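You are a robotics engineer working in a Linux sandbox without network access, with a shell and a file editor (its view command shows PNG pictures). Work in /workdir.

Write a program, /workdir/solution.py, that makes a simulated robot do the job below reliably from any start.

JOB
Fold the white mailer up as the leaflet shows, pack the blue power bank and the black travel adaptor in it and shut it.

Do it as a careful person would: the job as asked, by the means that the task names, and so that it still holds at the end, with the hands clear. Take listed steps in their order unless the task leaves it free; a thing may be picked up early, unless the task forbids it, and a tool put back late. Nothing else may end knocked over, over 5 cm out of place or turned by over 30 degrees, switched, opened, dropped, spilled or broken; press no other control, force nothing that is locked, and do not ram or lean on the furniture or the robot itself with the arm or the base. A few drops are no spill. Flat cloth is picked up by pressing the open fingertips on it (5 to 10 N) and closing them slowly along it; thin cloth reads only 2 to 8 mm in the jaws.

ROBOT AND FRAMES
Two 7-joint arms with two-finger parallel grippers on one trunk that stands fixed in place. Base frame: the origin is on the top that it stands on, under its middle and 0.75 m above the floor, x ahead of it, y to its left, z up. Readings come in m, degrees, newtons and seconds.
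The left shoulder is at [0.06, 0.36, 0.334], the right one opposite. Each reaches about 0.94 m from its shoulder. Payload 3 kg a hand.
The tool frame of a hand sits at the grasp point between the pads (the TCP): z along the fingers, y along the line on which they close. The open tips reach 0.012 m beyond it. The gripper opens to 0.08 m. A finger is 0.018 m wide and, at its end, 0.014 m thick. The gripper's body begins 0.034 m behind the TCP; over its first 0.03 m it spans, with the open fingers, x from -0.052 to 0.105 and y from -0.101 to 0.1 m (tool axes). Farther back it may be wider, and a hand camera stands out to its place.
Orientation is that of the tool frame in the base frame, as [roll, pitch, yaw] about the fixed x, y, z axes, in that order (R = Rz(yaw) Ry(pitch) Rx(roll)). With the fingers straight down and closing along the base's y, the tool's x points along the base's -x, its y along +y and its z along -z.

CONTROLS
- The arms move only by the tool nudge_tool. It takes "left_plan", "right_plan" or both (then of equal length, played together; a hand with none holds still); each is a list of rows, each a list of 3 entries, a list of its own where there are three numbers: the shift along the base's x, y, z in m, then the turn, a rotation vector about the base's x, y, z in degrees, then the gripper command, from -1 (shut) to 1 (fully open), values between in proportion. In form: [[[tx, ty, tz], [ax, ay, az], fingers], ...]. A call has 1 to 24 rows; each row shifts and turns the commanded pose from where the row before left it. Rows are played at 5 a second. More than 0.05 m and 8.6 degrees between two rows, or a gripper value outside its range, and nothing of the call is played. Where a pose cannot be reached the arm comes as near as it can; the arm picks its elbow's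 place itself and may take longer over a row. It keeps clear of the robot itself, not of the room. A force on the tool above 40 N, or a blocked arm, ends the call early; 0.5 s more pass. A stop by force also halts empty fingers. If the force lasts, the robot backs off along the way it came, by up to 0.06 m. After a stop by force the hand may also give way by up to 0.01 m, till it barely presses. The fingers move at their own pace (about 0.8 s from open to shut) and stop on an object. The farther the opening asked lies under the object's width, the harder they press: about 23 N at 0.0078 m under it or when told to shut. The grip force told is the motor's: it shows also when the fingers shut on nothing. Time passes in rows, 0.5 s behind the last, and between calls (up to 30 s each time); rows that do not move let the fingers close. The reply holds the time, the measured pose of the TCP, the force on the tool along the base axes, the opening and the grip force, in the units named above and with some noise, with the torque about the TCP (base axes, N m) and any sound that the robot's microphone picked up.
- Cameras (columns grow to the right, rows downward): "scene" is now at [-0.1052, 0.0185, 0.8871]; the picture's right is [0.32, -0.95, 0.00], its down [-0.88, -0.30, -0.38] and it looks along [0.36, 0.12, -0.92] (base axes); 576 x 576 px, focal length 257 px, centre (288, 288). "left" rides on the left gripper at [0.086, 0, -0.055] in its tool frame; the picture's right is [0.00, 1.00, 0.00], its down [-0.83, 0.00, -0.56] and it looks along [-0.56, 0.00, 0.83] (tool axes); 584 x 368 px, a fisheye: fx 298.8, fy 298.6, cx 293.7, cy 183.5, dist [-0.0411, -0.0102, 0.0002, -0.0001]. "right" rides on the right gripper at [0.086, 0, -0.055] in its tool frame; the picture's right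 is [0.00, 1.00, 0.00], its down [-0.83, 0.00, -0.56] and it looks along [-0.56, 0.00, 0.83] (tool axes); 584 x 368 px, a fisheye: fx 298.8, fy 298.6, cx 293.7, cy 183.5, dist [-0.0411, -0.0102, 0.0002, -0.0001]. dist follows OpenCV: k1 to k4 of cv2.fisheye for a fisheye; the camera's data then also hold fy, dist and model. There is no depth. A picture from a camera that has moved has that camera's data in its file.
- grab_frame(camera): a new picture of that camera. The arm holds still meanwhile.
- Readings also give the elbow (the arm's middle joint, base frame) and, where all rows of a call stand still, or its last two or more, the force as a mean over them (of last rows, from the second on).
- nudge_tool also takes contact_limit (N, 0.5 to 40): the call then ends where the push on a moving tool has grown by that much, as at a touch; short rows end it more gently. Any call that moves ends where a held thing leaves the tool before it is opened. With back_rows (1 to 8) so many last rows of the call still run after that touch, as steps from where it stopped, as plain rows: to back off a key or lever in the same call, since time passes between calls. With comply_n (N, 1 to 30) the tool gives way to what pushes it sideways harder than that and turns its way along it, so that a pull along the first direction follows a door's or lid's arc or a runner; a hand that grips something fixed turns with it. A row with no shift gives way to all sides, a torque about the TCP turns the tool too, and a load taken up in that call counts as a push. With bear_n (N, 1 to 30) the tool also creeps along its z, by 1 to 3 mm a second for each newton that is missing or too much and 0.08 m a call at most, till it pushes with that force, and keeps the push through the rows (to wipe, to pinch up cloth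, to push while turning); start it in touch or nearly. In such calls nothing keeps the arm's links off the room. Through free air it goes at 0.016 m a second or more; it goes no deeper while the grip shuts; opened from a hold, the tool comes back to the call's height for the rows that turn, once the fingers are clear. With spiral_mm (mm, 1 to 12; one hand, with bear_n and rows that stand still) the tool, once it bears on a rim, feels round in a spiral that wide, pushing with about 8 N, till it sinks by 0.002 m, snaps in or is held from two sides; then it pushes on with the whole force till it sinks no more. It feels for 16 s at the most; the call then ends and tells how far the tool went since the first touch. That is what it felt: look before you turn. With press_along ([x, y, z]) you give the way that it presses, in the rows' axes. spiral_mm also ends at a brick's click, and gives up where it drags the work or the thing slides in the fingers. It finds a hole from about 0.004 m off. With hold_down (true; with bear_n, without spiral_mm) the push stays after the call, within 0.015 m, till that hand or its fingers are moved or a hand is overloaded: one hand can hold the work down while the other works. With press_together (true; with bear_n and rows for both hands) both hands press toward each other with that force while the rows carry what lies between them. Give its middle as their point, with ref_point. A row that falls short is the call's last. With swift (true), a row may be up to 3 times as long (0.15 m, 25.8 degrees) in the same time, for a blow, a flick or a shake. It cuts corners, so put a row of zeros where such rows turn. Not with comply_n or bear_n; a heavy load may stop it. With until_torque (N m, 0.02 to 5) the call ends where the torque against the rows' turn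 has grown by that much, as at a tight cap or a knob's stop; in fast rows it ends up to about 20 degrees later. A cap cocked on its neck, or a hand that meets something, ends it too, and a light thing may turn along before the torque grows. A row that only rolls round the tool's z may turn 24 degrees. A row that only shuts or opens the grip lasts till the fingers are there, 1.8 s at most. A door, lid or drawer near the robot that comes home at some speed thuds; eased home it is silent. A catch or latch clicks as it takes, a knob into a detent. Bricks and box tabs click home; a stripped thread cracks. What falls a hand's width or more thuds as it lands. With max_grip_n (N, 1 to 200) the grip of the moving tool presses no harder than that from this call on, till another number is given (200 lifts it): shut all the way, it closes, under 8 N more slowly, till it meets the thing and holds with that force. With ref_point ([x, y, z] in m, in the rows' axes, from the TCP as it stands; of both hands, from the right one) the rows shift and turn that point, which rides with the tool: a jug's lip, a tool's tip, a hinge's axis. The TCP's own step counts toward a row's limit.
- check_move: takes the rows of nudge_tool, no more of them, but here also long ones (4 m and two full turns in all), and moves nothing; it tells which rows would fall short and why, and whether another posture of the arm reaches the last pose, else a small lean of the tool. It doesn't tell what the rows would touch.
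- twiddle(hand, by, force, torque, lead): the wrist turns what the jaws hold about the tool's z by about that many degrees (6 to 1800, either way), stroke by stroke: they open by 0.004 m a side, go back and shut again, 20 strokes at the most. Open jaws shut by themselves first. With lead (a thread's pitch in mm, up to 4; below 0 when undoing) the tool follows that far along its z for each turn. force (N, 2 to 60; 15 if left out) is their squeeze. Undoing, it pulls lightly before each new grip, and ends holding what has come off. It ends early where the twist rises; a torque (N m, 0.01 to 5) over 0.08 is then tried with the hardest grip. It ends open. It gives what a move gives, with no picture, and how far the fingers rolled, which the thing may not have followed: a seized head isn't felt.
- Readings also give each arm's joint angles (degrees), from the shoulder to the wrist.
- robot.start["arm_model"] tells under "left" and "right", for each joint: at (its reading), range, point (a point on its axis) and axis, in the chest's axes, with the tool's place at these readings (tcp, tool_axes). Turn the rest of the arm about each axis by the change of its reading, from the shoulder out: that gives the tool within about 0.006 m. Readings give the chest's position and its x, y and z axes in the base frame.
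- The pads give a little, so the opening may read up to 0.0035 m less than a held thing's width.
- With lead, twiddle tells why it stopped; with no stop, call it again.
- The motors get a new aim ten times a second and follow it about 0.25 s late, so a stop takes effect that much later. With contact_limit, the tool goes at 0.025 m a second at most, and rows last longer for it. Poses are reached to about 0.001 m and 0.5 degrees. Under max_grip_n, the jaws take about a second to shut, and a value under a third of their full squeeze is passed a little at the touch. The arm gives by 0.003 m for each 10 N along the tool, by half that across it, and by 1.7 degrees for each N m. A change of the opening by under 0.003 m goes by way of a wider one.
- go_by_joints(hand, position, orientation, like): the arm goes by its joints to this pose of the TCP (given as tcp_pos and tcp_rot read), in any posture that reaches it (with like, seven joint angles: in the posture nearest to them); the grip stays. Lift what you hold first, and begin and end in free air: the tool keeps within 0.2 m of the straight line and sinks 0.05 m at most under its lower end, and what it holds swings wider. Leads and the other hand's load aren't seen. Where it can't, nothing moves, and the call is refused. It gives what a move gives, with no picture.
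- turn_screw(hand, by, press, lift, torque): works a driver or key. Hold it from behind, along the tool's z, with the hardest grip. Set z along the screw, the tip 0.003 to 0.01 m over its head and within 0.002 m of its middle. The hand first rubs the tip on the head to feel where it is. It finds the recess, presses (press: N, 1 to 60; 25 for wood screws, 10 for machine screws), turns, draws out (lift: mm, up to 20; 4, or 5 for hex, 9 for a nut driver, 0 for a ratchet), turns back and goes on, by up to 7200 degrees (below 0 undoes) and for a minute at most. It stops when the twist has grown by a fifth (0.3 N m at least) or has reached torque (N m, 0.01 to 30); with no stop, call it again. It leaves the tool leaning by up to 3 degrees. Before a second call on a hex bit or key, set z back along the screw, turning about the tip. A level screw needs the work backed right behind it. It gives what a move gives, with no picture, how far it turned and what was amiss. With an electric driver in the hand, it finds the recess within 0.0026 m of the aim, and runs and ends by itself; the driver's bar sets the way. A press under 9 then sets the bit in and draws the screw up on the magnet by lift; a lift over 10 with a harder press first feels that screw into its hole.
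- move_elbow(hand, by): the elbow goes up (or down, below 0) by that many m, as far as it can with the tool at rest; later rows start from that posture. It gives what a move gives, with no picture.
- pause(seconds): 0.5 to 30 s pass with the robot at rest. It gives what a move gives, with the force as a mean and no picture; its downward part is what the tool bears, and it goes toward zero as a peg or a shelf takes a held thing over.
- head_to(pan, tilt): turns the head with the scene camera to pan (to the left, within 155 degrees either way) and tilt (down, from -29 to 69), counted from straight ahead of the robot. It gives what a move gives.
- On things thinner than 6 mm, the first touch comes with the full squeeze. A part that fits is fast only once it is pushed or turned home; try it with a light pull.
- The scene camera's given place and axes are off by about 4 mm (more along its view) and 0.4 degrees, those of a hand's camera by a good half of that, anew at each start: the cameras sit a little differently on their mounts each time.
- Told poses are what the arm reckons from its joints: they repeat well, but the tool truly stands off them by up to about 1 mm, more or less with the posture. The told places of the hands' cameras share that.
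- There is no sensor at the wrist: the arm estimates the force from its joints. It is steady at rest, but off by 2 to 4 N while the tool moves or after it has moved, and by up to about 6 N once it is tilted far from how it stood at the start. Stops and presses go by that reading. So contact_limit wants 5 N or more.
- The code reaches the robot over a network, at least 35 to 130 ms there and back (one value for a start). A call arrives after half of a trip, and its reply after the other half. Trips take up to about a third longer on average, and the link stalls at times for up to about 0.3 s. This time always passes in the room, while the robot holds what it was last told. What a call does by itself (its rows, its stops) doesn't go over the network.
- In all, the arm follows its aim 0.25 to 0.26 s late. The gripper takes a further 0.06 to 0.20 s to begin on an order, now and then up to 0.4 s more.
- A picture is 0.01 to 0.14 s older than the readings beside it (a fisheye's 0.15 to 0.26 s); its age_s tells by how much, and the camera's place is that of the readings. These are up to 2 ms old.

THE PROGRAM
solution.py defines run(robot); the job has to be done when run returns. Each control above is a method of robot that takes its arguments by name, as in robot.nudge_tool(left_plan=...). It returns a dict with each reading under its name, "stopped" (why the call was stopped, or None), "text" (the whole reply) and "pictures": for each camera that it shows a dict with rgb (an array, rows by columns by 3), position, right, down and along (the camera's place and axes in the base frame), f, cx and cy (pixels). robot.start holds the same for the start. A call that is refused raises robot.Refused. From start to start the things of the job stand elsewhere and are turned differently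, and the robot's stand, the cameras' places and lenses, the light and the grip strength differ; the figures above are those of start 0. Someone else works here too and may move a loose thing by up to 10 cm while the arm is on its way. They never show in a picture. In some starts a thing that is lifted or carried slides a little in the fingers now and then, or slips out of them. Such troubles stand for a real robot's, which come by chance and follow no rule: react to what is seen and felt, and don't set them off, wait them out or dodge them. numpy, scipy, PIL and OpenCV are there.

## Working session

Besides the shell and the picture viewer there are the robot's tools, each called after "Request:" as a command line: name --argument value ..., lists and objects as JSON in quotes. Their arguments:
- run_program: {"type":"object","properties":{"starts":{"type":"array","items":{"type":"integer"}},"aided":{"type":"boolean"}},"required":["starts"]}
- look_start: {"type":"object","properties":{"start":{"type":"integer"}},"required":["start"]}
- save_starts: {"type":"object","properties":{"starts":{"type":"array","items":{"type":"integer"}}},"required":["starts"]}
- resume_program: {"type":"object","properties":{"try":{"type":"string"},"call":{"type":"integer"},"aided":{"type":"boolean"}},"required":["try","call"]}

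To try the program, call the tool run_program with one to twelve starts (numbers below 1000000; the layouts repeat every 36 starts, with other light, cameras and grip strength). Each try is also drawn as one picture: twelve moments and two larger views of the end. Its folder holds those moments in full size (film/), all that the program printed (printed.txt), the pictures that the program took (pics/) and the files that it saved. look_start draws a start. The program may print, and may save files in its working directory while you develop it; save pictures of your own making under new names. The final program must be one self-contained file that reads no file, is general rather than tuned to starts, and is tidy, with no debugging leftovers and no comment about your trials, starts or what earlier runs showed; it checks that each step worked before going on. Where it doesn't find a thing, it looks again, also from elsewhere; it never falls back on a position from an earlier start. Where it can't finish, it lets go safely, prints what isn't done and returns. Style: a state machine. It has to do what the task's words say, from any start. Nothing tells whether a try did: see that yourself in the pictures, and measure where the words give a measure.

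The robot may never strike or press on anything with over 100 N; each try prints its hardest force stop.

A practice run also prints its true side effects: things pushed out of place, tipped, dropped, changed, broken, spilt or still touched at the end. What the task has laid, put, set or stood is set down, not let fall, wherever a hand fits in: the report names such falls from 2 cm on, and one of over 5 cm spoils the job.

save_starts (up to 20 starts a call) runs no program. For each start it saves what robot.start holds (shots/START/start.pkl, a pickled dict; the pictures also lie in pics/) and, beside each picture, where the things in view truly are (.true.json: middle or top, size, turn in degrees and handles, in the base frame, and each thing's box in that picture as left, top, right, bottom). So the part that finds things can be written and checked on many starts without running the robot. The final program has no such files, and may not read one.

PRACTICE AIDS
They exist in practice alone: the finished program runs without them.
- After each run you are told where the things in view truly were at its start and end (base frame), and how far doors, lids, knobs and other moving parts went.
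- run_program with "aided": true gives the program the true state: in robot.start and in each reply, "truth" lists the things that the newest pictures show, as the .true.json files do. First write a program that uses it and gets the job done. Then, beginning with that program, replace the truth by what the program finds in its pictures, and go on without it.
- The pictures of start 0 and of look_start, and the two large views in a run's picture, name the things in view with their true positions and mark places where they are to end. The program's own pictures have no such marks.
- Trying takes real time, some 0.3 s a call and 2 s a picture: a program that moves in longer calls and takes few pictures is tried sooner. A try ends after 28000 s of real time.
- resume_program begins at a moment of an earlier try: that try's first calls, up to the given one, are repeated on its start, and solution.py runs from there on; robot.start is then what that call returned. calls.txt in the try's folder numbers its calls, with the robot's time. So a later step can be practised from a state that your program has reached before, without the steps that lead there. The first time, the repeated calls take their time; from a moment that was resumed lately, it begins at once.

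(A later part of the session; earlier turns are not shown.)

```bash
cd /workdir; cat dev/src/c_blank.py dev/src/d1_view.py dev/src/d2_model.py
```

```text
# ---------------------------------------------------------------------------- the blank and the room

# The mailer's frame: X along the front wall, Y from the middle of the bottom toward the lid.
CARD = 0.003
HALF_OUTLINE = np.array([
    (0.012, -0.134), (0.090, -0.134), (0.090, -0.132), (0.121, -0.130), (0.146, -0.116), (0.146, -0.0628),
    (0.166, -0.0628), (0.166, -0.0588), (0.243, -0.056), (0.243, 0.056), (0.166, 0.0588), (0.166, 0.0628),
    (0.146, 0.0628), (0.146, 0.116), (0.121, 0.130), (0.090, 0.132), (0.082, 0.137), (0.093, 0.138), (0.105, 0.144),
    (0.121, 0.157), (0.133, 0.170), (0.145, 0.187), (0.145, 0.224), (0.082, 0.246), (0.082, 0.253), (0.0765, 0.253),
    (0.0765, 0.298), (0.071, 0.312), (0.057, 0.318)])
OUTLINE = np.vstack([HALF_OUTLINE, HALF_OUTLINE[::-1] * (-1, 1)])
MIDDLE = vec(0, 0.061)


class Place(namedtuple("Place", "x y yaw")):
    """Where a thing lies on the table."""

    def at(self, X=0.0, Y=0.0, z=0.0):
        return vec(self.x, self.y, z) + X * heading(self.yaw) + Y * heading(self.yaw + 90)

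    def spread(self, points):
        return turned(points, self.yaw) + (self.x, self.y)

    def moved(self, shift):
        return Place(self.x + shift[0], self.y + shift[1], self.yaw)


Item = namedtuple("Item", "name width length height ways")  # ways: from how many sides it can be gripped
BANK = Item("blue power bank", 0.054, 0.1, 0.022, 2)
ADAPTOR = Item("black travel adaptor", 0.05, 0.056, 0.026, 4)
ITEMS = (BANK, ADAPTOR)
Shape = namedtuple("Shape", "place angles")


def footprint(item, place):
    return place.spread(np.array([(-1, -1), (1, -1), (1, 1), (-1, 1)]) * (item.width / 2, item.length / 2))


class Room:
    """A map of the table: its bounds and what else lies on it."""

    CELL = 0.01
    CORNER = vec(-0.6, -1.2)
    SHAPE = (150, 240)

    def __init__(self, table, clutter):
        self.table = table
        self.clutter = clutter
        self.amid_clutter = cv2.erode(clutter.astype(np.uint8), np.ones((7, 7), np.uint8))
        self.update([])

    @classmethod
    def cells(cls):
        return np.stack(np.indices(cls.SHAPE), -1) * cls.CELL + cls.CORNER

    def update(self, outlines):
        taken = self.clutter.astype(np.uint8)
        for outline in outlines:
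            cv2.fillPoly(taken, [np.round((outline - self.CORNER) / self.CELL)[:, ::-1].astype(np.int32)], 1)
        self.free = self.CELL * (cv2.distanceTransform(1 - taken, cv2.DIST_L2, 5).clip(0, 100)
                                 - cv2.distanceTransform(taken, cv2.DIST_L2, 5))

    def index(self, points):
        index = np.clip(np.round((points[..., :2] - self.CORNER) / self.CELL), 0, np.array(self.SHAPE) - 1).astype(int)
        return index[..., 0], index[..., 1]

    def distance(self, points):
        """From points to the nearest thing on the table."""
        return self.free[self.index(points)]

    def littered(self, point):
        return self.amid_clutter[self.index(point)]

    def inside(self, points):
        """From points to the table's edge; below 0 beyond it."""
        x0, x1, y0, y1 = self.table
        x, y = points[..., 0], points[..., 1]
        return np.minimum(np.minimum(x - x0, x1 - x), np.minimum(y - y0, y1 - y))


# ---------------------------------------------------------------------------- planning how the flat blank slides

GYRATION = 0.15
PUSH_LENGTHS = vec(0.008, 0.016, 0.026, 0.04, 0.06, 0.08, 0.105, 0.13, 0.16, 0.19, 0.22, 0.25)
RIM = OUTLINE[[3, 4, 8, 9, 21, 22, 27, 28]]
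RIM = np.vstack([RIM, RIM * (-1, 1), [(0, -0.134), (0, 0.318), (0.243, 0), (-0.243, 0)]]) - MIDDLE
Pushes = namedtuple("Pushes", "way turn shift tip")


def edge_pushes():
    """For seats of a fingertip round the blank and lengths of a push: how the blank and the tip move."""
    seats = []
    for a, b, count in (((0.035, -0.134), (0.095, -0.134), 3), ((0.146, -0.101), (0.146, -0.095), 1),
                        ((0.185, -0.058), (0.22, -0.057), 2), ((0.243, -0.035), (0.243, 0.035), 3),
                        ((0.22, 0.057), (0.185, 0.058), 2), ((0.146, 0.095), (0.146, 0.101), 1),
                        ((0.145, 0.205), (0.145, 0.21), 1), ((0.125, 0.231), (0.115, 0.2345), 1),
                        ((0.0765, 0.285), (0.0765, 0.29), 1), ((0.04, 0.318), (0.0, 0.318), 2)):
        inward = heading(bearing(np.subtract(b, a)) + 90)[:2]
        seats += [(point - 0.012 * inward, inward, (-14, 0, 14)) for point in np.linspace(a, b, count)]
    for point, way, spread in (((0.158, -0.075), 135, 50), ((0.158, 0.075), -135, 50), ((0.127, 0.143), -174, 50),
                               ((0.089, 0.256), -145, 40)):
        seats.append((vec(*point), heading(way)[:2], np.linspace(-spread, spread, 5)))
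    seats += [(point * (-1, 1), way * (-1, 1), slants) for point, way, slants in seats if point[0] > 1e-6]
    seat, way, force = np.array([(point - MIDDLE, way, turned(way, slant))
                                 for point, way, slants in seats for slant in slants]).transpose(1, 0, 2)
    spin = (seat[:, 0] * force[:, 1] - seat[:, 1] * force[:, 0]) / GYRATION ** 2
    spin[np.abs(spin) < 1e-3] = 1e-3
    speed = np.linalg.norm(force + spin[:, None] * turned(seat, 90), axis=1)
    turn = np.degrees((spin / speed)[:, None] * PUSH_LENGTHS)
    pole = (turned(force, 90) / spin[:, None])[:, None]
    shift = pole - turned(pole, turn)
    tip = np.concatenate([(seat - 0.03 * way)[:, None], seat[:, None], shift + turned(seat[:, None], turn)], 1)
    return Pushes(way, turn, shift, tip)


PUSHES = edge_pushes()


def within_reach(hand, points, room):
    """Where an upright hand can work on the table."""
    radius = np.linalg.norm(points - FOOT[hand][:2], axis=-1)
    x, outward = points[..., 0], points[..., 1] * SIDE[hand]
    return ((radius > 0.32) & (radius < 0.72) & (x > np.where(outward > 0.15, 0.2, 0.15)) & (outward > -0.16)
            & (outward < 0.62) & (room.distance(points) > 0.035))


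def plan_slide(place, goal, room):
    """The first move of a cheap series of pushes on the edge, which turn, and drags, which shift.

    Gives (None, shift, None) for a drag and (hand, path of the fingertip, bearing of its way in) for a push.
    """
    def middle(p):
        return np.r_[p.spread(MIDDLE), p.yaw]

    def risk(states):
        rim = states[:, None, :2] + turned(RIM[None], states[:, 2:])
        hit = np.maximum(0.02 - room.distance(rim).min(1), 0)
        overhang = np.maximum(-room.inside(rim).min(1) - 0.08, 0)
        return (hit / 0.015) ** 2 + (overhang / 0.04) ** 2

    start, end = middle(place), middle(goal)
    askew, way = abs(wrap(start[2] - end[2])), end[:2] - start[:2]
    if askew < 2 or askew < min(45, 250 * np.linalg.norm(way)) and risk(np.linspace(start, end, 4)[1:]).max() < 0.5:
        return None, way, None
    spots = np.array([(x, y) for x in np.arange(0.11, 0.26, 0.035) for y in np.arange(-0.16, 0.17, 0.08)] + [end[:2]])
    states, cost, first = start[None], np.zeros(1), None
    best_cost, best_move = math.inf, None
    for _ in range(8):
        tips = states[:, None, None, :2] + turned(PUSHES.tip[None], states[:, 2][:, None, None])
        left, right = (np.logical_and.accumulate(within_reach(hand, tips, room), 2)[:, :, 2:] for hand in HANDS)
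        i, j, k = np.nonzero(left | right)
        pushed = np.c_[states[i, :2] + turned(PUSHES.shift[j, k], states[i, 2]), states[i, 2] + PUSHES.turn[j, k]]
        risks = np.zeros(left.shape)
        risks[i, j, k] = risk(pushed)
        push_cost = cost[i] + 1 + np.maximum.accumulate(risks, 2)[i, j, k] + 0.6 * (PUSH_LENGTHS[k] / 0.25) ** 2
        use_right = right[i, j, k] & (~left[i, j, k] | (tips[i, j, 1, 1] + tips[i, j, k + 2, 1] > 0))
        m, n = np.indices((len(states), len(spots))).reshape(2, -1)
        dragged = np.c_[spots[n], states[m, 2]]
        way = np.linalg.norm((dragged - states[m])[:, :2], axis=1)
        drag_cost = (cost[m] + 0.7 + way / 0.1 + np.maximum(risk(dragged), risk((dragged + states[m]) / 2))
                     + 10 * (way < 0.02))
        first = np.vstack([np.c_[j, k, use_right], np.c_[n, n * 0 - 1, n * 0]]) if first is None else first[np.r_[i, m]]
        states, cost = np.vstack([pushed, dragged]), np.r_[push_cost, drag_cost]
        askew = np.abs(wrap(states[:, 2] - end[2]))
        remainder = np.linalg.norm((states - end)[:, :2], axis=1) / 0.1
        total = cost + remainder + np.where(askew < 3.4, askew / 3.4, 50 + askew / 3)
        if total.min() < best_cost:
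            best_cost, best_move = total.min(), first[total.argmin()]
        order = np.argsort(cost + 0.7 * remainder + askew / 17)[:3000]
        distinct = np.unique(np.round(states[order] / (0.03, 0.04, 11.5)).astype(int), axis=0, return_index=True)[1]
        keep = order[np.sort(distinct)[:30]]
        states, cost, first = states[keep], cost[keep], first[keep]
        if cost.min() + 1 > best_cost:
            break
    j, k, hand = best_move
    if k < 0:
        return None, spots[j] - start[:2], None
    return HANDS[hand], start[:2] + turned(PUSHES.tip[j, :k + 3], place.yaw), bearing(PUSHES.way[j]) + place.yaw


# ---------------------------------------------------------------------------- pictures

FOOT_BALLS = np.array([(FOOT[hand][0] + x, FOOT[hand][1] + y, z, radius) for hand in HANDS for x, y, z, radius in (
    (0, 0, 0.03, 0.085), (-0.06, 0.035, 0.02, 0.065), (-0.06, -0.035, 0.02, 0.065), (-0.115, 0.045, 0.01, 0.05),
    (-0.115, -0.045, 0.01, 0.05), (-0.08, 0, 0.06, 0.06))])


def finger_balls(pose, gap):
    points = np.array([(0, side * (gap / 2 + y), z) for side in (-1, 1)
                       for y, z in ((0.007, 0.005), (0.008, -0.008), (0.016, -0.02), (0.024, -0.03), (0.02, -0.042))])
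    return np.c_[points @ pose.R.T + pose.p, np.full(len(points), 0.013)]


class View:
    """A picture with its camera, and a mask of the pixels that show the robot."""

    def __init__(self, camera, picture, arms, mount, wood):
        """arms gives the joints, pose and gap of each hand.

        All views of a camera share mount, the shift and turn that correct its told place, and wood, the table's colour.
        """
        self.camera, self.picture, self.mount, self.wood = camera, picture, mount, wood
        self.rgb = cv2.GaussianBlur(np.asarray(picture["rgb"], np.float32), (0, 0), 0.7) + 6
        logs = np.log(self.rgb)
        self.blueness = logs[..., 2] - logs[..., 0]
        self.greenness = logs[..., 1] - (logs[..., 0] + logs[..., 2]) / 2
        self.brightness = np.log(self.rgb.mean(2))
        self.whiteness = self.blueness + 0.5 * logs[..., 2]
        self.size = self.blueness.shape[::-1]
        self.clear = self.clear_of_robot(arms)

    def frame(self, change=0.0):
        """The camera's place, and its axes as rows."""
        axes = np.array([self.picture[name] for name in ("right", "down", "along")])
        mount = self.mount + change
        return vec(*self.picture["position"]) + mount[:3] @ axes, about(mount[3:], 1).T @ axes

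    def lens(self, angle):
        """The distance from the picture's centre, in focal lengths, of a ray at that angle to the axis."""
        if "dist" not in self.picture:
            return np.tan(np.minimum(angle, 1.4))
        angle = np.minimum(angle, 1.5)
        return angle * (1 + angle ** 2 * np.polyval(self.picture["dist"][::-1], angle ** 2))

    def project(self, points, change=0.0):
        position, axes = self.frame(change)
        x, y, z = np.moveaxis((points - position) @ axes.T, -1, 0)
        radius = np.hypot(x, y) + 1e-9
        scale, c = self.lens(np.arctan2(radius, z)) / radius, self.picture
        return np.stack([c["f"] * x * scale + c["cx"], c.get("fy", c["f"]) * y * scale + c["cy"]], -1) - 0.5

    def rays(self, pixels):
        c = self.picture
        x, y = (pixels[..., 0] + 0.5 - c["cx"]) / c["f"], (pixels[..., 1] + 0.5 - c["cy"]) / c.get("fy", c["f"])
        radius, angles = np.hypot(x, y) + 1e-9, np.linspace(0, 1.4, 400)
        angle = np.interp(radius, self.lens(angles), angles)
        return np.stack([np.sin(angle) * x / radius, np.sin(angle) * y / radius, np.cos(angle)], -1) @ self.frame()[1]

    def on_plane(self, pixels, height):
        position, rays = self.frame()[0], self.rays(pixels)
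        return position + rays * ((height - position[2]) / np.minimum(rays[..., 2:], -0.05))

    def clear_of_robot(self, arms):
        parts = [POST[POST[:, 2] < (0.7 if self.camera == "scene" else 1)], FOOT_BALLS]
        for hand, (joints, pose, gap) in arms.items():
            body = balls(hand, joints) + (0, 0, 0, 0.006)
            parts += [body[:6 * BALLS_EACH] if hand == self.camera else body, finger_balls(pose, gap)]
        parts = np.vstack(parts)
        pixels = np.moveaxis(np.indices((self.size[1] // 4, self.size[0] // 4))[::-1], 0, -1) * 4 + 1.5
        offsets = parts[:, :3] - self.frame()[0]
        limits = np.sqrt(np.maximum((offsets ** 2).sum(1) - parts[:, 3] ** 2, 1e-6))
        clear = (self.rays(pixels) @ offsets.T < limits).all(-1)
        if self.camera != "scene":
            x, y = np.moveaxis(pixels - vec(*self.size) / 2, -1, 0)
            clear &= (np.hypot(x, y) < 280) & (y < np.interp(np.abs(x), (80, 110), (0.46, 0.37)) * self.size[1])
        clear = cv2.resize(clear.astype(np.uint8), self.size, interpolation=cv2.INTER_NEAREST)
        return cv2.erode(clear, np.ones((5, 5), np.uint8), borderValue=0).astype(np.float32)

    @staticmethod
    def sample(image, pixels):
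        flat = pixels.reshape(-1, 2).astype(np.float32)
        rows = np.concatenate([flat, np.zeros((1024 - len(flat) % 1024, 2), np.float32)]).reshape(-1, 1024, 2)
        return cv2.remap(image, rows, None, cv2.INTER_LINEAR).ravel()[:len(flat)].reshape(pixels.shape[:-1])

    def colours(self, pixels):
        return np.stack([self.sample(image, pixels) for image in (self.blueness, self.greenness, self.brightness)], -1)

    def shows(self, pixels):
        return self.sample(self.clear, pixels) > 0.5


# ---------------------------------------------------------------------------- the mailer as hinged panels

def panel_table():
    """For each panel, in the flat blank: its parent, the way out from its hinge, the hinge's distance, its corners."""
    def whole(*half):
        return list(half) + [(-X, Y) for X, Y in half[::-1]]

    table = {"bottom": (None, (0, 0), 0, whole((0.093, -0.0615), (0.093, 0.0615))),
             "front": ("bottom", (0, -1), 0.0615, whole((0.003, -0.124), (0.012, -0.1347), (0.09, -0.1347), (0.09, -0.0615))),
             "back": ("bottom", (0, 1), 0.0615, whole((0.09, 0.0615), (0.09, 0.134))),
             "lid": ("back", (0, 1), 0.134, whole((0.082, 0.134), (0.082, 0.254))),
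             "tuck": ("lid", (0, 1), 0.254, whole((0.0776, 0.254), (0.0776, 0.3), (0.0725, 0.3142), (0.058, 0.3212)))}
    ear = [(0.09, 0.0645), (0.1475, 0.0655), (0.1475, 0.1167), (0.1213, 0.1307), (0.09, 0.1327)]
    wing = [(0.082, 0.138), (0.093, 0.139), (0.1053, 0.1437), (0.1215, 0.1565), (0.1335, 0.1695), (0.1462, 0.1875),
            (0.1462, 0.2256), (0.082, 0.248)]
    for hand in HANDS:
        for name, parent, hinge, corners in (
                ("wing", "lid", 0.082, wing), ("back ear", "back", 0.09, ear),
                ("front ear", "front", 0.09, [(X, -Y) for X, Y in ear[::-1]]),
                ("outer", "bottom", 0.093, [(0.093, -0.063), (0.166, -0.063), (0.166, 0.063), (0.093, 0.063)]),
                ("top", hand + " outer", 0.166, [(0.166, -0.059), (0.173, -0.059), (0.173, 0.059), (0.166, 0.059)]),
                ("inner", hand + " top", 0.173, [(0.173, -0.059), (0.245, -0.056), (0.245, 0.056), (0.173, 0.059)])):
            table[hand + " " + name] = (parent, (-SIDE[hand], 0), hinge,
                                        [(-SIDE[hand] * X, Y) for X, Y in corners][::-SIDE[hand]])
    return table


PANELS = panel_table()
NAMES = list(PANELS)
PARENTS = [NAMES.index(parent) if parent else None for parent, _, _, _ in PANELS.values()]
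BOUNDS = np.array([(np.min(corners, 0), np.max(corners, 0)) for _, _, _, corners in PANELS.values()], np.float32)
FLAT = dict.fromkeys(NAMES[1:], 0.0)
Rim = namedtuple("Rim", "panel point outward cut")


def panel_rims():
    """Points along the panels' borders, with the way outward and whether the card is cut or creased there."""
    rows = []
    for index, (name, (_, _, _, corners)) in enumerate(PANELS.items()):
        hinges = [(way, distance) for other, (parent, way, distance, _) in PANELS.items() if parent and name in (other, parent)]
        for a, b in zip(np.array(corners), np.roll(corners, -1, 0)):
            cut = not any(abs(a @ way - distance) + abs(b @ way - distance) < 1e-6 for way, distance in hinges)
            count = round(np.linalg.norm(b - a) / 0.01)
            rows += [(index, np.r_[a + (b - a) * (k + 0.5) / count, CARD / 2], heading(bearing(b - a) - 90), cut)
                     for k in range(count)]
    return Rim(*map(np.array, zip(*rows)))


RIMS = panel_rims()


def as_state(shape):
    """A shape as numbers: x, y, yaw and the angles, so that panel i turns by entry i + 2."""
    return vec(*shape.place, *(shape.angles[name] for name in NAMES[1:]))


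def as_shape(state):
    return Shape(Place(*state[:3].tolist()), dict(zip(NAMES[1:], state[3:].tolist())))


def branch(name):
    """The numbers of the rim points that move with a panel."""
    members = [NAMES.index(name)]
    for index, parent in enumerate(PARENTS):
        members += [index] * (parent in members)
    return np.flatnonzero(np.isin(RIMS.panel, members))


def panel_frames(states):
    """For rows of states: the turn and the shift that take each panel from the flat blank to its place."""
    turns = [Rotation.from_rotvec(states[:, 2:3] * UP, degrees=True).as_matrix()]
    shifts = [np.c_[states[:, :2], np.zeros(len(states))]]
    for index, (_, way, distance, _) in list(enumerate(PANELS.values()))[1:]:
        hinge = vec(way[0] * distance, way[1] * distance, CARD / 2)
        fold = Rotation.from_rotvec(states[:, index + 2, None] * vec(way[1], -way[0], 0), degrees=True).as_matrix()
        turns.append(turns[PARENTS[index]] @ fold)
        shifts.append(shifts[PARENTS[index]] + (turns[PARENTS[index]] - turns[-1]) @ hinge)
    return np.stack(turns, 1), np.stack(shifts, 1)


def rim_points(view, frames, chosen):
    """Where the rim of the card's face toward the camera lies, with its way along and its way outward."""
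    turns, shifts = (part[:, RIMS.panel[chosen]] for part in frames)
    points = (turns @ RIMS.point[chosen, :, None])[..., 0] + shifts
    outward, normals = (turns @ RIMS.outward[chosen, :, None])[..., 0], turns[..., 2]
    toward = view.frame()[0] - points
    facing = (normals * toward).sum(-1) / np.linalg.norm(toward, axis=-1)
    return points + CARD / 2 * np.sign(facing)[..., None] * normals, np.cross(normals, outward), outward, facing


def rim_pixels(view, frames, chosen, masked=True):
    """Rim points in a picture, the way outward there, and whether white card has to end there visibly."""
    points, along, outward, facing = rim_points(view, frames, chosen)
    pixels = view.project(points)
    across = turned(view.project(points + 0.001 * along) - pixels, 90) * np.sign(facing)[..., None]
    across /= np.linalg.norm(across, axis=-1, keepdims=True) + 1e-9
    eye = view.frame()[0]
    reach = (points + 0.0035 * outward - eye).astype(np.float32)
    distance = np.linalg.norm(reach, axis=-1)
    local_eye = ((eye - frames[1])[:, :, None] @ frames[0]).astype(np.float32) - np.float32(CARD / 2) * UP.astype(np.float32)
    local_ray = reach[:, None] @ frames[0].astype(np.float32)
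    share = -local_eye[..., 2] / np.where(np.abs(local_ray[..., 2]) < 1e-6, 1e-6, local_ray[..., 2])
    hit = (RIMS.panel[chosen] != np.arange(len(NAMES))[:, None]) & (share > 0)
    for axis in (0, 1):
        spot = local_eye[..., axis] + share * local_ray[..., axis]
        hit &= (spot > BOUNDS[:, 0, axis, None] - 0.0015) & (spot < BOUNDS[:, 1, axis, None] + 0.0015)
    hidden = (hit & (share < 1 + 0.005 / distance[:, None])).any(1)
    brown = RIMS.cut[chosen] & ((outward * reach).sum(-1) < -0.3 * distance) & (view.camera != "scene")
    return pixels, across, (view.shows(pixels) | (not masked)) & ~hidden & (brown | ~hit.any(1)) & (np.abs(facing) > 0.1)


def edge_strength(view, pixels, across, reach):
    """How steeply white falls off outward, at each whole step within reach of the pixels; 1 is a clear edge."""
    steps = np.arange(-reach - 1, reach + 2, dtype=np.float32)
    values = view.sample(view.whiteness, pixels[..., None, :] + steps[:, None] * across[..., None, :])
    return (values[..., :-2] - values[..., 2:]) / 0.16


def support(views, states, chosen, reach=2):
    """For each state: how many of the edges that it predicts are there, and how many it predicts."""
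    frames, found, due = panel_frames(states), 0, 0
    for view in views:
        pixels, across, sharp = rim_pixels(view, frames, chosen)
        strength = np.clip(edge_strength(view, pixels, across, reach), 0, 1)
        nearness = 1 - 0.4 * (np.arange(-reach, reach + 1) / reach) ** 2
        weight = sharp * (0.5 if view.camera == "scene" else 1)
        found, due = found + ((strength * nearness).max(-1) * weight).sum(1), due + weight.sum(1)
    return found, due


def edge_errors(view, state, reach):
    """For the edges found near a state: their rim points, pixels, the way across, their offsets and weights."""
    chosen = np.arange(len(RIMS.panel))
    pixels, across, sharp = (part[0] for part in rim_pixels(view, panel_frames(state[None]), chosen))
    strength = edge_strength(view, pixels, across, reach + 1)
    before, at, after = strength[:, :-2], strength[:, 1:-1], strength[:, 2:]
    steps = np.arange(-reach, reach + 1)
    merit = np.minimum(at, 1.5) * ((at >= before) & (at > after)) * (1 - 0.6 * (steps / reach) ** 2)
    best = (chosen, merit.argmax(1))
    offsets = steps[best[1]] - 0.2 + 0.5 * (after - before)[best] / np.maximum((2 * at - before - after)[best], 1e-6)
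    good = sharp & (merit[best] > 0.3)
    weights = np.minimum(at[best], 1) * np.where(RIMS.cut, 1, 0.4) / (1 + (offsets / (0.4 * reach)) ** 2)
    return chosen[good], pixels[good], across[good], offsets[good], weights[good]


def refine(views, state, reaches=(5, 3, 2, 2), flat=False, cameras=()):
    """Fits a state to the edges near it; the mounts of the cameras named are corrected along with it."""
    count = 3 if flat else len(state)
    units = np.r_[0.001, 0.001, 0.2, np.full(len(state) - 3, 0.5)]
    mount_units = vec(0.001, 0.001, 0.001, 0.1, 0.1, 0.1)
    stiffness = np.r_[np.full(3, 0.01), np.full(count - 3, 0.03), np.full(6 * len(cameras), 0.3)]
    mounts = {view.camera: view.mount for view in views}
    for reach in reaches:
        normal, gradient = np.diag(stiffness), np.zeros(len(stiffness))
        frames = panel_frames(state + np.diag(units)[:count])
        for view in views:
            chosen, pixels, across, offsets, weights = edge_errors(view, state, reach)
            rows = np.zeros((len(stiffness), len(chosen)))
            rows[:count] = ((view.project(rim_points(view, frames, chosen)[0]) - pixels) * across).sum(-1)
            if view.camera in cameras:
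                points = rim_points(view, panel_frames(state[None]), chosen)[0][0]
                first = count + 6 * cameras.index(view.camera)
                rows[first:first + 6] = [((view.project(points, change) - pixels) * across).sum(-1)
                                         for change in np.diag(mount_units)]
            normal += rows * weights @ rows.T
            gradient += rows * weights @ offsets
        for k, camera in enumerate(cameras):
            gradient[count + 6 * k:count + 6 * k + 6] -= 0.3 * mounts[camera] / mount_units
        change = np.linalg.solve(normal, gradient)
        state = state + np.r_[change[:count], np.zeros(len(state) - count)] * units
        for camera, part in zip(cameras, change[count:].reshape(-1, 6)):
            mounts[camera] += part * mount_units
    return state
```

```bash
cd /workdir; cat dev/src/d3_find.py dev/src/d4_shape.py dev/src/e_eyes.py
```

```text
# ---------------------------------------------------------------------------- finding things on the table

TABLE_SIZE = vec(0.84, 1.55)
COMPASS = turned(vec(1, 0), np.arange(0, 360, 15))


def disc(radius):
    return cv2.getStructuringElement(cv2.MORPH_ELLIPSE, (2 * radius + 1, 2 * radius + 1))


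def grown(mask, radius):
    return cv2.dilate(mask.astype(np.uint8), disc(radius)) > 0


def wood_colour(views):
    """Blueness, greenness and brightness of the table top, as these pictures show it."""
    points = np.array([(x, y, 0) for x in np.arange(-0.08, 0.33, 0.01) for y in np.arange(-0.33, 0.55, 0.01)])
    colours = []
    for view in views:
        pixels = view.project(points)
        colours.append(view.colours(pixels[view.shows(pixels)]))
    colours = np.vstack(colours)
    return np.median(colours[np.abs(colours[:, 0] - np.percentile(colours[:, 0], 30)) < 0.1], 0)


def top_view(views):
    """The colours on the map's cells, against that of the wood, and which cells are seen."""
    cells = np.dstack([Room.cells(), np.zeros(Room.SHAPE)])
    colours, weights = 0, 0
    for view in views:
        pixels, offsets = view.project(cells), view.frame()[0] - cells
        distance = np.linalg.norm(offsets, axis=-1)
        weight = view.shows(pixels) * (offsets[..., 2] > 0.35 * distance) * offsets[..., 2] / distance ** 3
        colours, weights = colours + weight[..., None] * (view.colours(pixels) - view.wood), weights + weight
    return (colours / np.maximum(weights, 1e-9)[..., None]).astype(np.float32), weights > 0


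def find_table(colours, seen):
    """The bounds of the rectangle that has wood just inside its border and none just outside."""
    woodiness = np.exp(-(np.minimum(colours / (0.25, 0.07, 0.35), (9, 9, 0)) ** 2).sum(-1)).astype(np.float32)
    woodiness = np.pad((woodiness - 0.5) * seen, 40)
    rows, columns = np.round(TABLE_SIZE / Room.CELL).astype(int)
    border = np.pad(np.pad(np.zeros((rows - 6, columns - 6)), 3, constant_values=1), 3, constant_values=-1)
    scores = cv2.matchTemplate(woodiness.astype(np.float32), border.astype(np.float32), cv2.TM_CCORR)
    index = np.moveaxis(np.indices(scores.shape), 0, -1)
    corners = Room.CORNER + (index + 3 - 40 - 0.5) * Room.CELL
    scores[~((corners < (0, -0.38)) & (corners + TABLE_SIZE > (0.2, 0.38))).all(-1)] = -np.inf
    x, y = corners[np.unravel_index(scores.argmax(), scores.shape)]
    return x, x + TABLE_SIZE[0], y, y + TABLE_SIZE[1]


def find_clutter(colours, seen, room, known):
    """The cells with other things on them: those of a strong colour, and the less clear ones next to these."""
    on_table = (room.inside(Room.cells()) > 0.012) & ~known
    blue, green, bright = np.moveaxis(colours, -1, 0)
    strong = on_table & seen & ((np.abs(blue + 0.25 * np.maximum(bright, 0)) > 0.27) | (np.abs(green) > 0.1) | (bright < -0.8))
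    strong = cv2.morphologyEx((strong | on_table & ~seen & grown(strong, 4)).astype(np.uint8), cv2.MORPH_OPEN, disc(4))
    weak = on_table & grown(strong, 7) & (~seen | (np.abs(blue) > 0.14) | (np.abs(green) > 0.05) | (bright < -0.28))
    return cv2.morphologyEx(weak.astype(np.uint8), cv2.MORPH_CLOSE, disc(4)) > 0


def find_blank(views, room):
    """The flat blank's place and the share of its edges that are seen there."""
    colours, seen = top_view(views)
    seen &= (room.inside(Room.cells()) > -0.06) & ~room.clutter
    card = np.clip(np.minimum((colours[..., 0] - 0.17) / 0.1, (colours[..., 2] + 0.35) / 0.1), -1, 1) * seen
    guesses = []
    for yaw in range(0, 360, 4):
        inside = np.zeros((71, 71), np.uint8)
        corners = turned(OUTLINE - MIDDLE, yaw) / Room.CELL + 35
        cv2.fillPoly(inside, [np.round(16 * corners[:, ::-1]).astype(np.int32)], 1, shift=4)
        scores = cv2.filter2D(card, -1, 3 * inside.astype(np.float32) - 2 * grown(inside, 2), borderType=cv2.BORDER_CONSTANT)
        middle = Room.cells()[np.unravel_index(scores.argmax(), scores.shape)]
        guesses.append((scores.max(), *(middle - turned(MIDDLE, yaw)), yaw))
    fits = []
    for _, *place in sorted(guesses)[-4:]:
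        state = refine(views, as_state(Shape(place, FLAT)), (9, 7, 5, 3, 2, 2), flat=True)
        found, due = support(views, state[None], np.flatnonzero(RIMS.cut))
        fits.append((found[0] / (due[0] + 10), Place(state[0], state[1], wrap(state[2]))))
    return max(fits)[::-1]


def item_masks(view, item):
    """The pixels that have an item's colour, for a few guesses at how it is lit."""
    blue, green, bright = view.blueness - view.wood[0], view.greenness - view.wood[1], view.brightness - view.wood[2]
    if item == BANK:
        return [(blue > limit) & (green < 0.15) for limit in (0.7, 0.95)]
    grey = (blue < 0.85) & (green < 0.05)
    dark = [grey & (blue > 0.3 + 0.35 * limit) & (bright < limit) for limit in (-0.35, -0.6, -0.85, -1.1)]
    glossy = dark[2] | grey & (blue > 0.18)
    return dark + [glossy & grown(dark[2], 30)]


def blobs(view, mask):
    """The outlines of a mask's patches."""
    mask = cv2.morphologyEx((mask & (view.clear > 0)).astype(np.uint8), cv2.MORPH_OPEN, disc(1))
    outlines = cv2.findContours(cv2.morphologyEx(mask, cv2.MORPH_CLOSE, disc(2)), cv2.RETR_EXTERNAL, cv2.CHAIN_APPROX_NONE)[0]
    return [outline[:, 0].astype(np.float32) for outline in outlines if len(outline) > 25]


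def fit_item(view, item, outline):
    """The place of an item that gives this outline, by how many m the two differ, and how many m a pixel spans."""
    top, eye = view.on_plane(outline, item.height), view.frame()[0]
    distance = np.linalg.norm(top.mean(0) - eye)
    pixel = distance / view.picture["f"] * math.sqrt(distance / eye[2])
    reach = (top[:, :2] @ COMPASS.T).max(0) + 1.5 * pixel
    yaws = np.arange(0, 180, 0.5)
    corners = turned(footprint(item, Place(0, 0, 0))[None], yaws[:, None])
    middle = np.tile(top.mean(0)[:2], (len(yaws), 1))
    for _ in range(6):
        upper = middle[:, None] + corners
        both = np.concatenate([upper, upper + (eye[:2] - upper) * item.height / eye[2]], 1)
        errors = reach - (both @ COMPASS.T).max(1)
        middle += 2 * errors @ COMPASS / len(COMPASS)
    misfit = np.sqrt(errors.var(1) + 0.3 * errors.mean(1) ** 2)
    return Place(*middle[misfit.argmin()], yaws[misfit.argmin()]), misfit.min(), pixel


def find_item(item, views, room):
    """Where an item lies on the table, or None."""
    fits = []
    for view in views:
        inner = cv2.erode(view.clear, disc(2))
        for outline in (outline for mask in item_masks(view, item) for outline in blobs(view, mask)):
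            top = view.on_plane(outline, item.height)
            area = cv2.contourArea(cv2.convexHull(top[:, :2].astype(np.float32))) / (item.width * item.length)
            cut_off = (view.sample(inner, outline) < 0.5).mean()
            if 0.55 < area < 2.2 and cut_off < 0.3 and room.inside(top.mean(0)) > -0.01 and not room.littered(top.mean(0)):
                place, misfit, pixel = fit_item(view, item, outline)
                if misfit < 0.0032 + 0.4 * pixel:
                    fits.append((misfit + pixel + 0.01 * cut_off, place))
    return min(fits, default=(0, None))[1]


# ---------------------------------------------------------------------------- finding the mailer's shape

ENTRY = {name: index + 2 for index, name in enumerate(NAMES)}
EVERY_RIM = np.arange(len(RIMS.panel))
LOCKED = {"outer": 90, "top": 80, "inner": 99, "front ear": 89, "back ear": 89}


def merit(views, states, chosen, reach):
    found, due = support(views, states, chosen, reach)
    return found - 0.4 * due


def share_seen(views, state):
    found, due = support(views, state[None], EVERY_RIM)
    return found[0] / (due[0] + 5)


def scan(views, state, names, options):
    """The state with those angles for some panels that the pictures bear out best; it stays unless they tell otherwise."""
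    entries = [ENTRY[name] for name in names]
    states = np.tile(state, (len(options) + 1, 1))
    states[1:, entries] = np.reshape(options, (len(options), -1))
    change = np.abs(states - state).sum(1)
    return states[(merit(views, states, branch(names[0]), 3) - np.minimum(change / 10, 1.5) - change / 100).argmax()]


def scan_panels(views, state):
    """Tries the angles that each crease can have at this stage."""
    def angle(name):
        return state[ENTRY[name]]

    free = np.arange(0, 125, 5)
    if max(angle(hand + " outer") for hand in HANDS) < 70:
        state = scan(views, state, ["front"], free)
        state = scan(views, state, ["back", "lid"], [(back, slope - back) for back in free[:21] for slope in range(-20, 25, 5)])
    else:
        state = scan(views, state, ["lid"], np.arange(-20, 184, 3) - angle("back"))
    for hand in HANDS:
        state = scan(views, state, [hand + " outer", hand + " top", hand + " inner"],
                     [(outer, min(turn, 10 + 0.4 * turn), max(0, 0.6 * turn - 10))
                      for outer in range(0, 95, 5) for turn in range(0, 185, 9) if turn < 30 + 2 * outer])
        if angle(hand + " outer") > 80 and angle(hand + " top") + angle(hand + " inner") > 160:
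            state[[ENTRY[hand + " " + name] for name in LOCKED]] = list(LOCKED.values())
        for wall in ("front", "back"):
            if angle(wall) > 45 and angle(hand + " outer") < 70:
                state = scan(views, state, ["%s %s ear" % (hand, wall)], free)
    if angle("back") + angle("lid") < 150:
        for name in ("tuck", "left wing", "right wing"):
            state = scan(views, state, [name], free)
    return state


def search_place(views, state, distance, angle):
    """The state shifted and turned, by up to that much, to where its edges show best."""
    steps = np.linspace(-distance, distance, 2 * round(distance / 0.006) + 1)
    shifts = np.array([(x, y, 0) for x in steps for y in steps])
    turns = np.linspace(-angle, angle, 2 * round(angle / 2.5) + 1)
    scores, frames = np.zeros((len(turns), len(shifts))), panel_frames(state[None])
    for view in views:
        _, across, sharp = (part[0] for part in rim_pixels(view, frames, EVERY_RIM, masked=False))
        chosen = np.flatnonzero(sharp)[::3]
        points = rim_points(view, frames, chosen)[0][0] - (state[0], state[1], 0)
        step = across[chosen] * (2 if view.camera == "scene" else 4)
        for row, turn in zip(scores, turns):
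            pixels = view.project(points @ about(UP, turn).T + (shifts + (state[0], state[1], 0))[:, None])
            fall = view.sample(view.whiteness, pixels - step) - view.sample(view.whiteness, pixels + step)
            row += ((np.clip(fall / 0.3, 0, 1) - 0.3) * view.shows(pixels)).sum(1)
    turn, shift = np.unravel_index(scores.argmax(), scores.shape)
    return state + np.r_[shifts[shift, :2], turns[turn], np.zeros(len(state) - 3)]


def find_shape(views, state):
    """The state that the pictures show, starting from the one expected, and the share of its edges that are seen."""
    best = (0.0, state)
    for distance, angle in ((0.018, 5), (0.12, 15)):
        fit = refine(views, search_place(views, state, distance, angle), (4, 3), flat=True)
        for _ in range(2):
            fit = refine(views, scan_panels(views, fit), (4, 3, 2))
        best = max(best, (share_seen(views, fit), fit), key=lambda option: option[0])
        if best[0] > 0.75:
            break
    return best[::-1]


# ---------------------------------------------------------------------------- looking

CAMERAS = ("scene",) + HANDS
FOLDED_OUTLINE = np.array([(-0.095, -0.065), (0.095, -0.065), (0.095, 0.19), (-0.095, 0.19)])
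# Places and turns of the left hand, mirrored for the right, from which the cameras take in the whole table.
LOOKOUTS = ((0.42, 0.36, 0.3, 0), (0.42, 0.45, 0.33, 110), (0.36, 0.2, 0.33, -90), (0.42, 0.2, 0.33, -150),
            (0.4, 0.4, 0.38, 60), (0.36, 0.55, 0.3, 30))


def lookout(hand, x, y, z, yaw):
    return above(hand, Pose(vec(x, y * SIDE[hand], 0), attitude(yaw * SIDE[hand])), z)


class Eyes:
    """Takes the pictures and remembers where the things are."""

    def __init__(self, rig):
        self.rig = rig
        self.mounts = {camera: np.zeros(6) for camera in CAMERAS}
        self.woods = {camera: np.zeros(3) for camera in CAMERAS}
        self.room = None
        self.shape = None
        self.places = {}
        self.views = []
        self.looked = None

    def view(self, camera, picture):
        arms = {hand: (self.rig.joints(hand), self.rig.pose(hand), self.rig.gap(hand)) for hand in HANDS}
        return View(camera, picture, arms, self.mounts[camera], self.woods[camera])

    def shoot(self, *cameras):
        self.rig.dwell(0.5)
        return [self.view(camera, self.rig.call("grab_frame", camera=camera)["pictures"][camera]) for camera in cameras]

    def look_from(self, x, y, z, yaw, middle=0.0, cameras=CAMERAS):
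        self.rig.opening.update(left=OPEN, right=OPEN)
        self.rig.move({hand: self.rig.aim[hand] for hand in HANDS})
        self.rig.spread({hand: lookout(hand, x, y + middle * SIDE[hand], z, yaw) for hand in HANDS})
        return self.shoot(*cameras)

    def survey(self):
        """Maps the table and finds the three things."""
        rig = self.rig
        views = [self.view(camera, picture) for camera, picture in rig.robot.start["pictures"].items()
                 if rig.reading is rig.robot.start]
        rig.call("head_to", pan=0, tilt=69)
        views += self.look_from(*LOOKOUTS[1]) + self.look_from(*LOOKOUTS[2])
        self.read_room(views)
        rig.walls = (self.room.table[2] - 0.05, self.room.table[3] + 0.05)

    def read_room(self, views):
        for camera in CAMERAS:
            self.woods[camera][:] = wood_colour([view for view in views if view.camera == camera])
        colours, seen = top_view(views)
        table = find_table(colours, seen)
        self.room = Room(table, np.zeros(Room.SHAPE, bool))
        if not self.read_blank(views[-3:]):
            self.blank()
        self.read_mounts(views)
        feet = np.vstack([FOOT_BALLS, POST[:1]])
        robot = (np.linalg.norm(Room.cells()[..., None, :] - feet[:, :2], axis=-1) < feet[:, 3] + 0.02).any(-1)
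        for _ in range(2):
            self.room.clutter[:] = False
            self.room.update([self.shape.place.spread(OUTLINE)] + [footprint(*pair) for pair in self.places.items()])
            self.room = Room(table, find_clutter(colours, seen, self.room, robot | (self.room.free < 0.03)))
            for item in ITEMS:
                self.read_item(item, views)

    def room_for(self, mover, only_tall=False):
        """The map with all that is in the way of an item or, for None, of the mailer."""
        outlines = [footprint(item, place) for item, place in self.places.items() if item != mover]
        if mover and self.shape.angles["front"] > 45:
            outlines.append(self.shape.place.spread(FOLDED_OUTLINE))
        elif mover and not only_tall:
            outlines.append(self.shape.place.spread(OUTLINE))
        self.room.update(outlines)
        return self.room

    # ------------------------------------------------------------------------ the items

    def forget(self, item):
        self.places.pop(item, None)

    def read_item(self, item, views):
        place = find_item(item, views, self.room)
        if place:
            self.places[item] = place

    def item(self, item):
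        """Where an item lies; it is searched for if that is not known."""
        for where in LOOKOUTS:
            if item not in self.places:
                self.read_item(item, self.look_from(*where))
        if item not in self.places:
            raise Trouble("the %s is not to be seen" % item.name)
        return self.places[item]

    def item_near(self, item, place, hand):
        """Where a hand's camera sees an item, turned as little as may be against the place given."""
        self.forget(item)
        self.read_item(item, self.shoot(hand))
        if item not in self.places:
            raise Trouble("the %s is not where it was" % item.name)
        seen = self.places[item]
        return seen._replace(yaw=place.yaw + wrap(item.ways * (seen.yaw - place.yaw)) / item.ways)

    def packed(self):
        """The items that the last look shows inside the mailer, with their X in it."""
        return self.read_packed(self.views)

    # ------------------------------------------------------------------------ the mailer

    def expect(self, place):
        self.shape = self.shape._replace(place=place)

    def read_blank(self, views):
        place, share = find_blank(views, self.room)
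        if share > 0.6:
            self.shape = Shape(place, FLAT)
        return share > 0.6

    def blank(self):
        """The flat blank's place, wherever it lies; items that show elsewhere than they lay are noted, too."""
        self.rig.rest(*HANDS)
        views = self.shoot("scene")
        if not self.read_blank(views) and not any(self.read_blank(self.look_from(*where)) for where in LOOKOUTS[2:]):
            raise Trouble("the mailer is not to be seen")
        for item, known in self.places.items():
            seen = find_item(item, views, self.room)
            if seen and np.linalg.norm(seen.at() - known.at()) > 0.02:
                self.places[item] = seen
        return self.shape.place

    def read_mounts(self, views):
        refine(views, as_state(self.shape), (6, 4, 3, 2, 2), flat=True, cameras=CAMERAS)

    def calibrate(self):
        """Finds how the cameras sit on their mounts, from pictures of the flat blank from all sides."""
        views = self.look_from(0.31, 0.15, 0.29, -90)
        for hand in HANDS:
            self.rig.rest(OTHER[hand])
            for where in ((0.25, 0.03, 0.27, -180), (0.2, 0.03, 0.27, -10)):
                self.rig.travel(hand, lookout(hand, *where))
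                views += self.shoot(hand)
        self.read_mounts(views)

    def look(self):
        """The mailer's place and the angles of its creases."""
        if self.looked is not self.rig.reading:
            self.views = self.look_from(0.31, 0.15, 0.29, -90, float(np.clip(self.shape.place.y, -0.1, 0.1)))
            self.read_shape(self.views)
            self.looked = self.rig.reading
        return self.shape

    def glance(self, hand):
        """The mailer's shape as it is seen in the midst of the work."""
        self.read_shape(self.shoot("scene", hand))
        return self.shape

    def confirm(self, hand):
        if not self.still_there(self.shoot(hand)):
            raise Trouble("the mailer lies elsewhere now")
```

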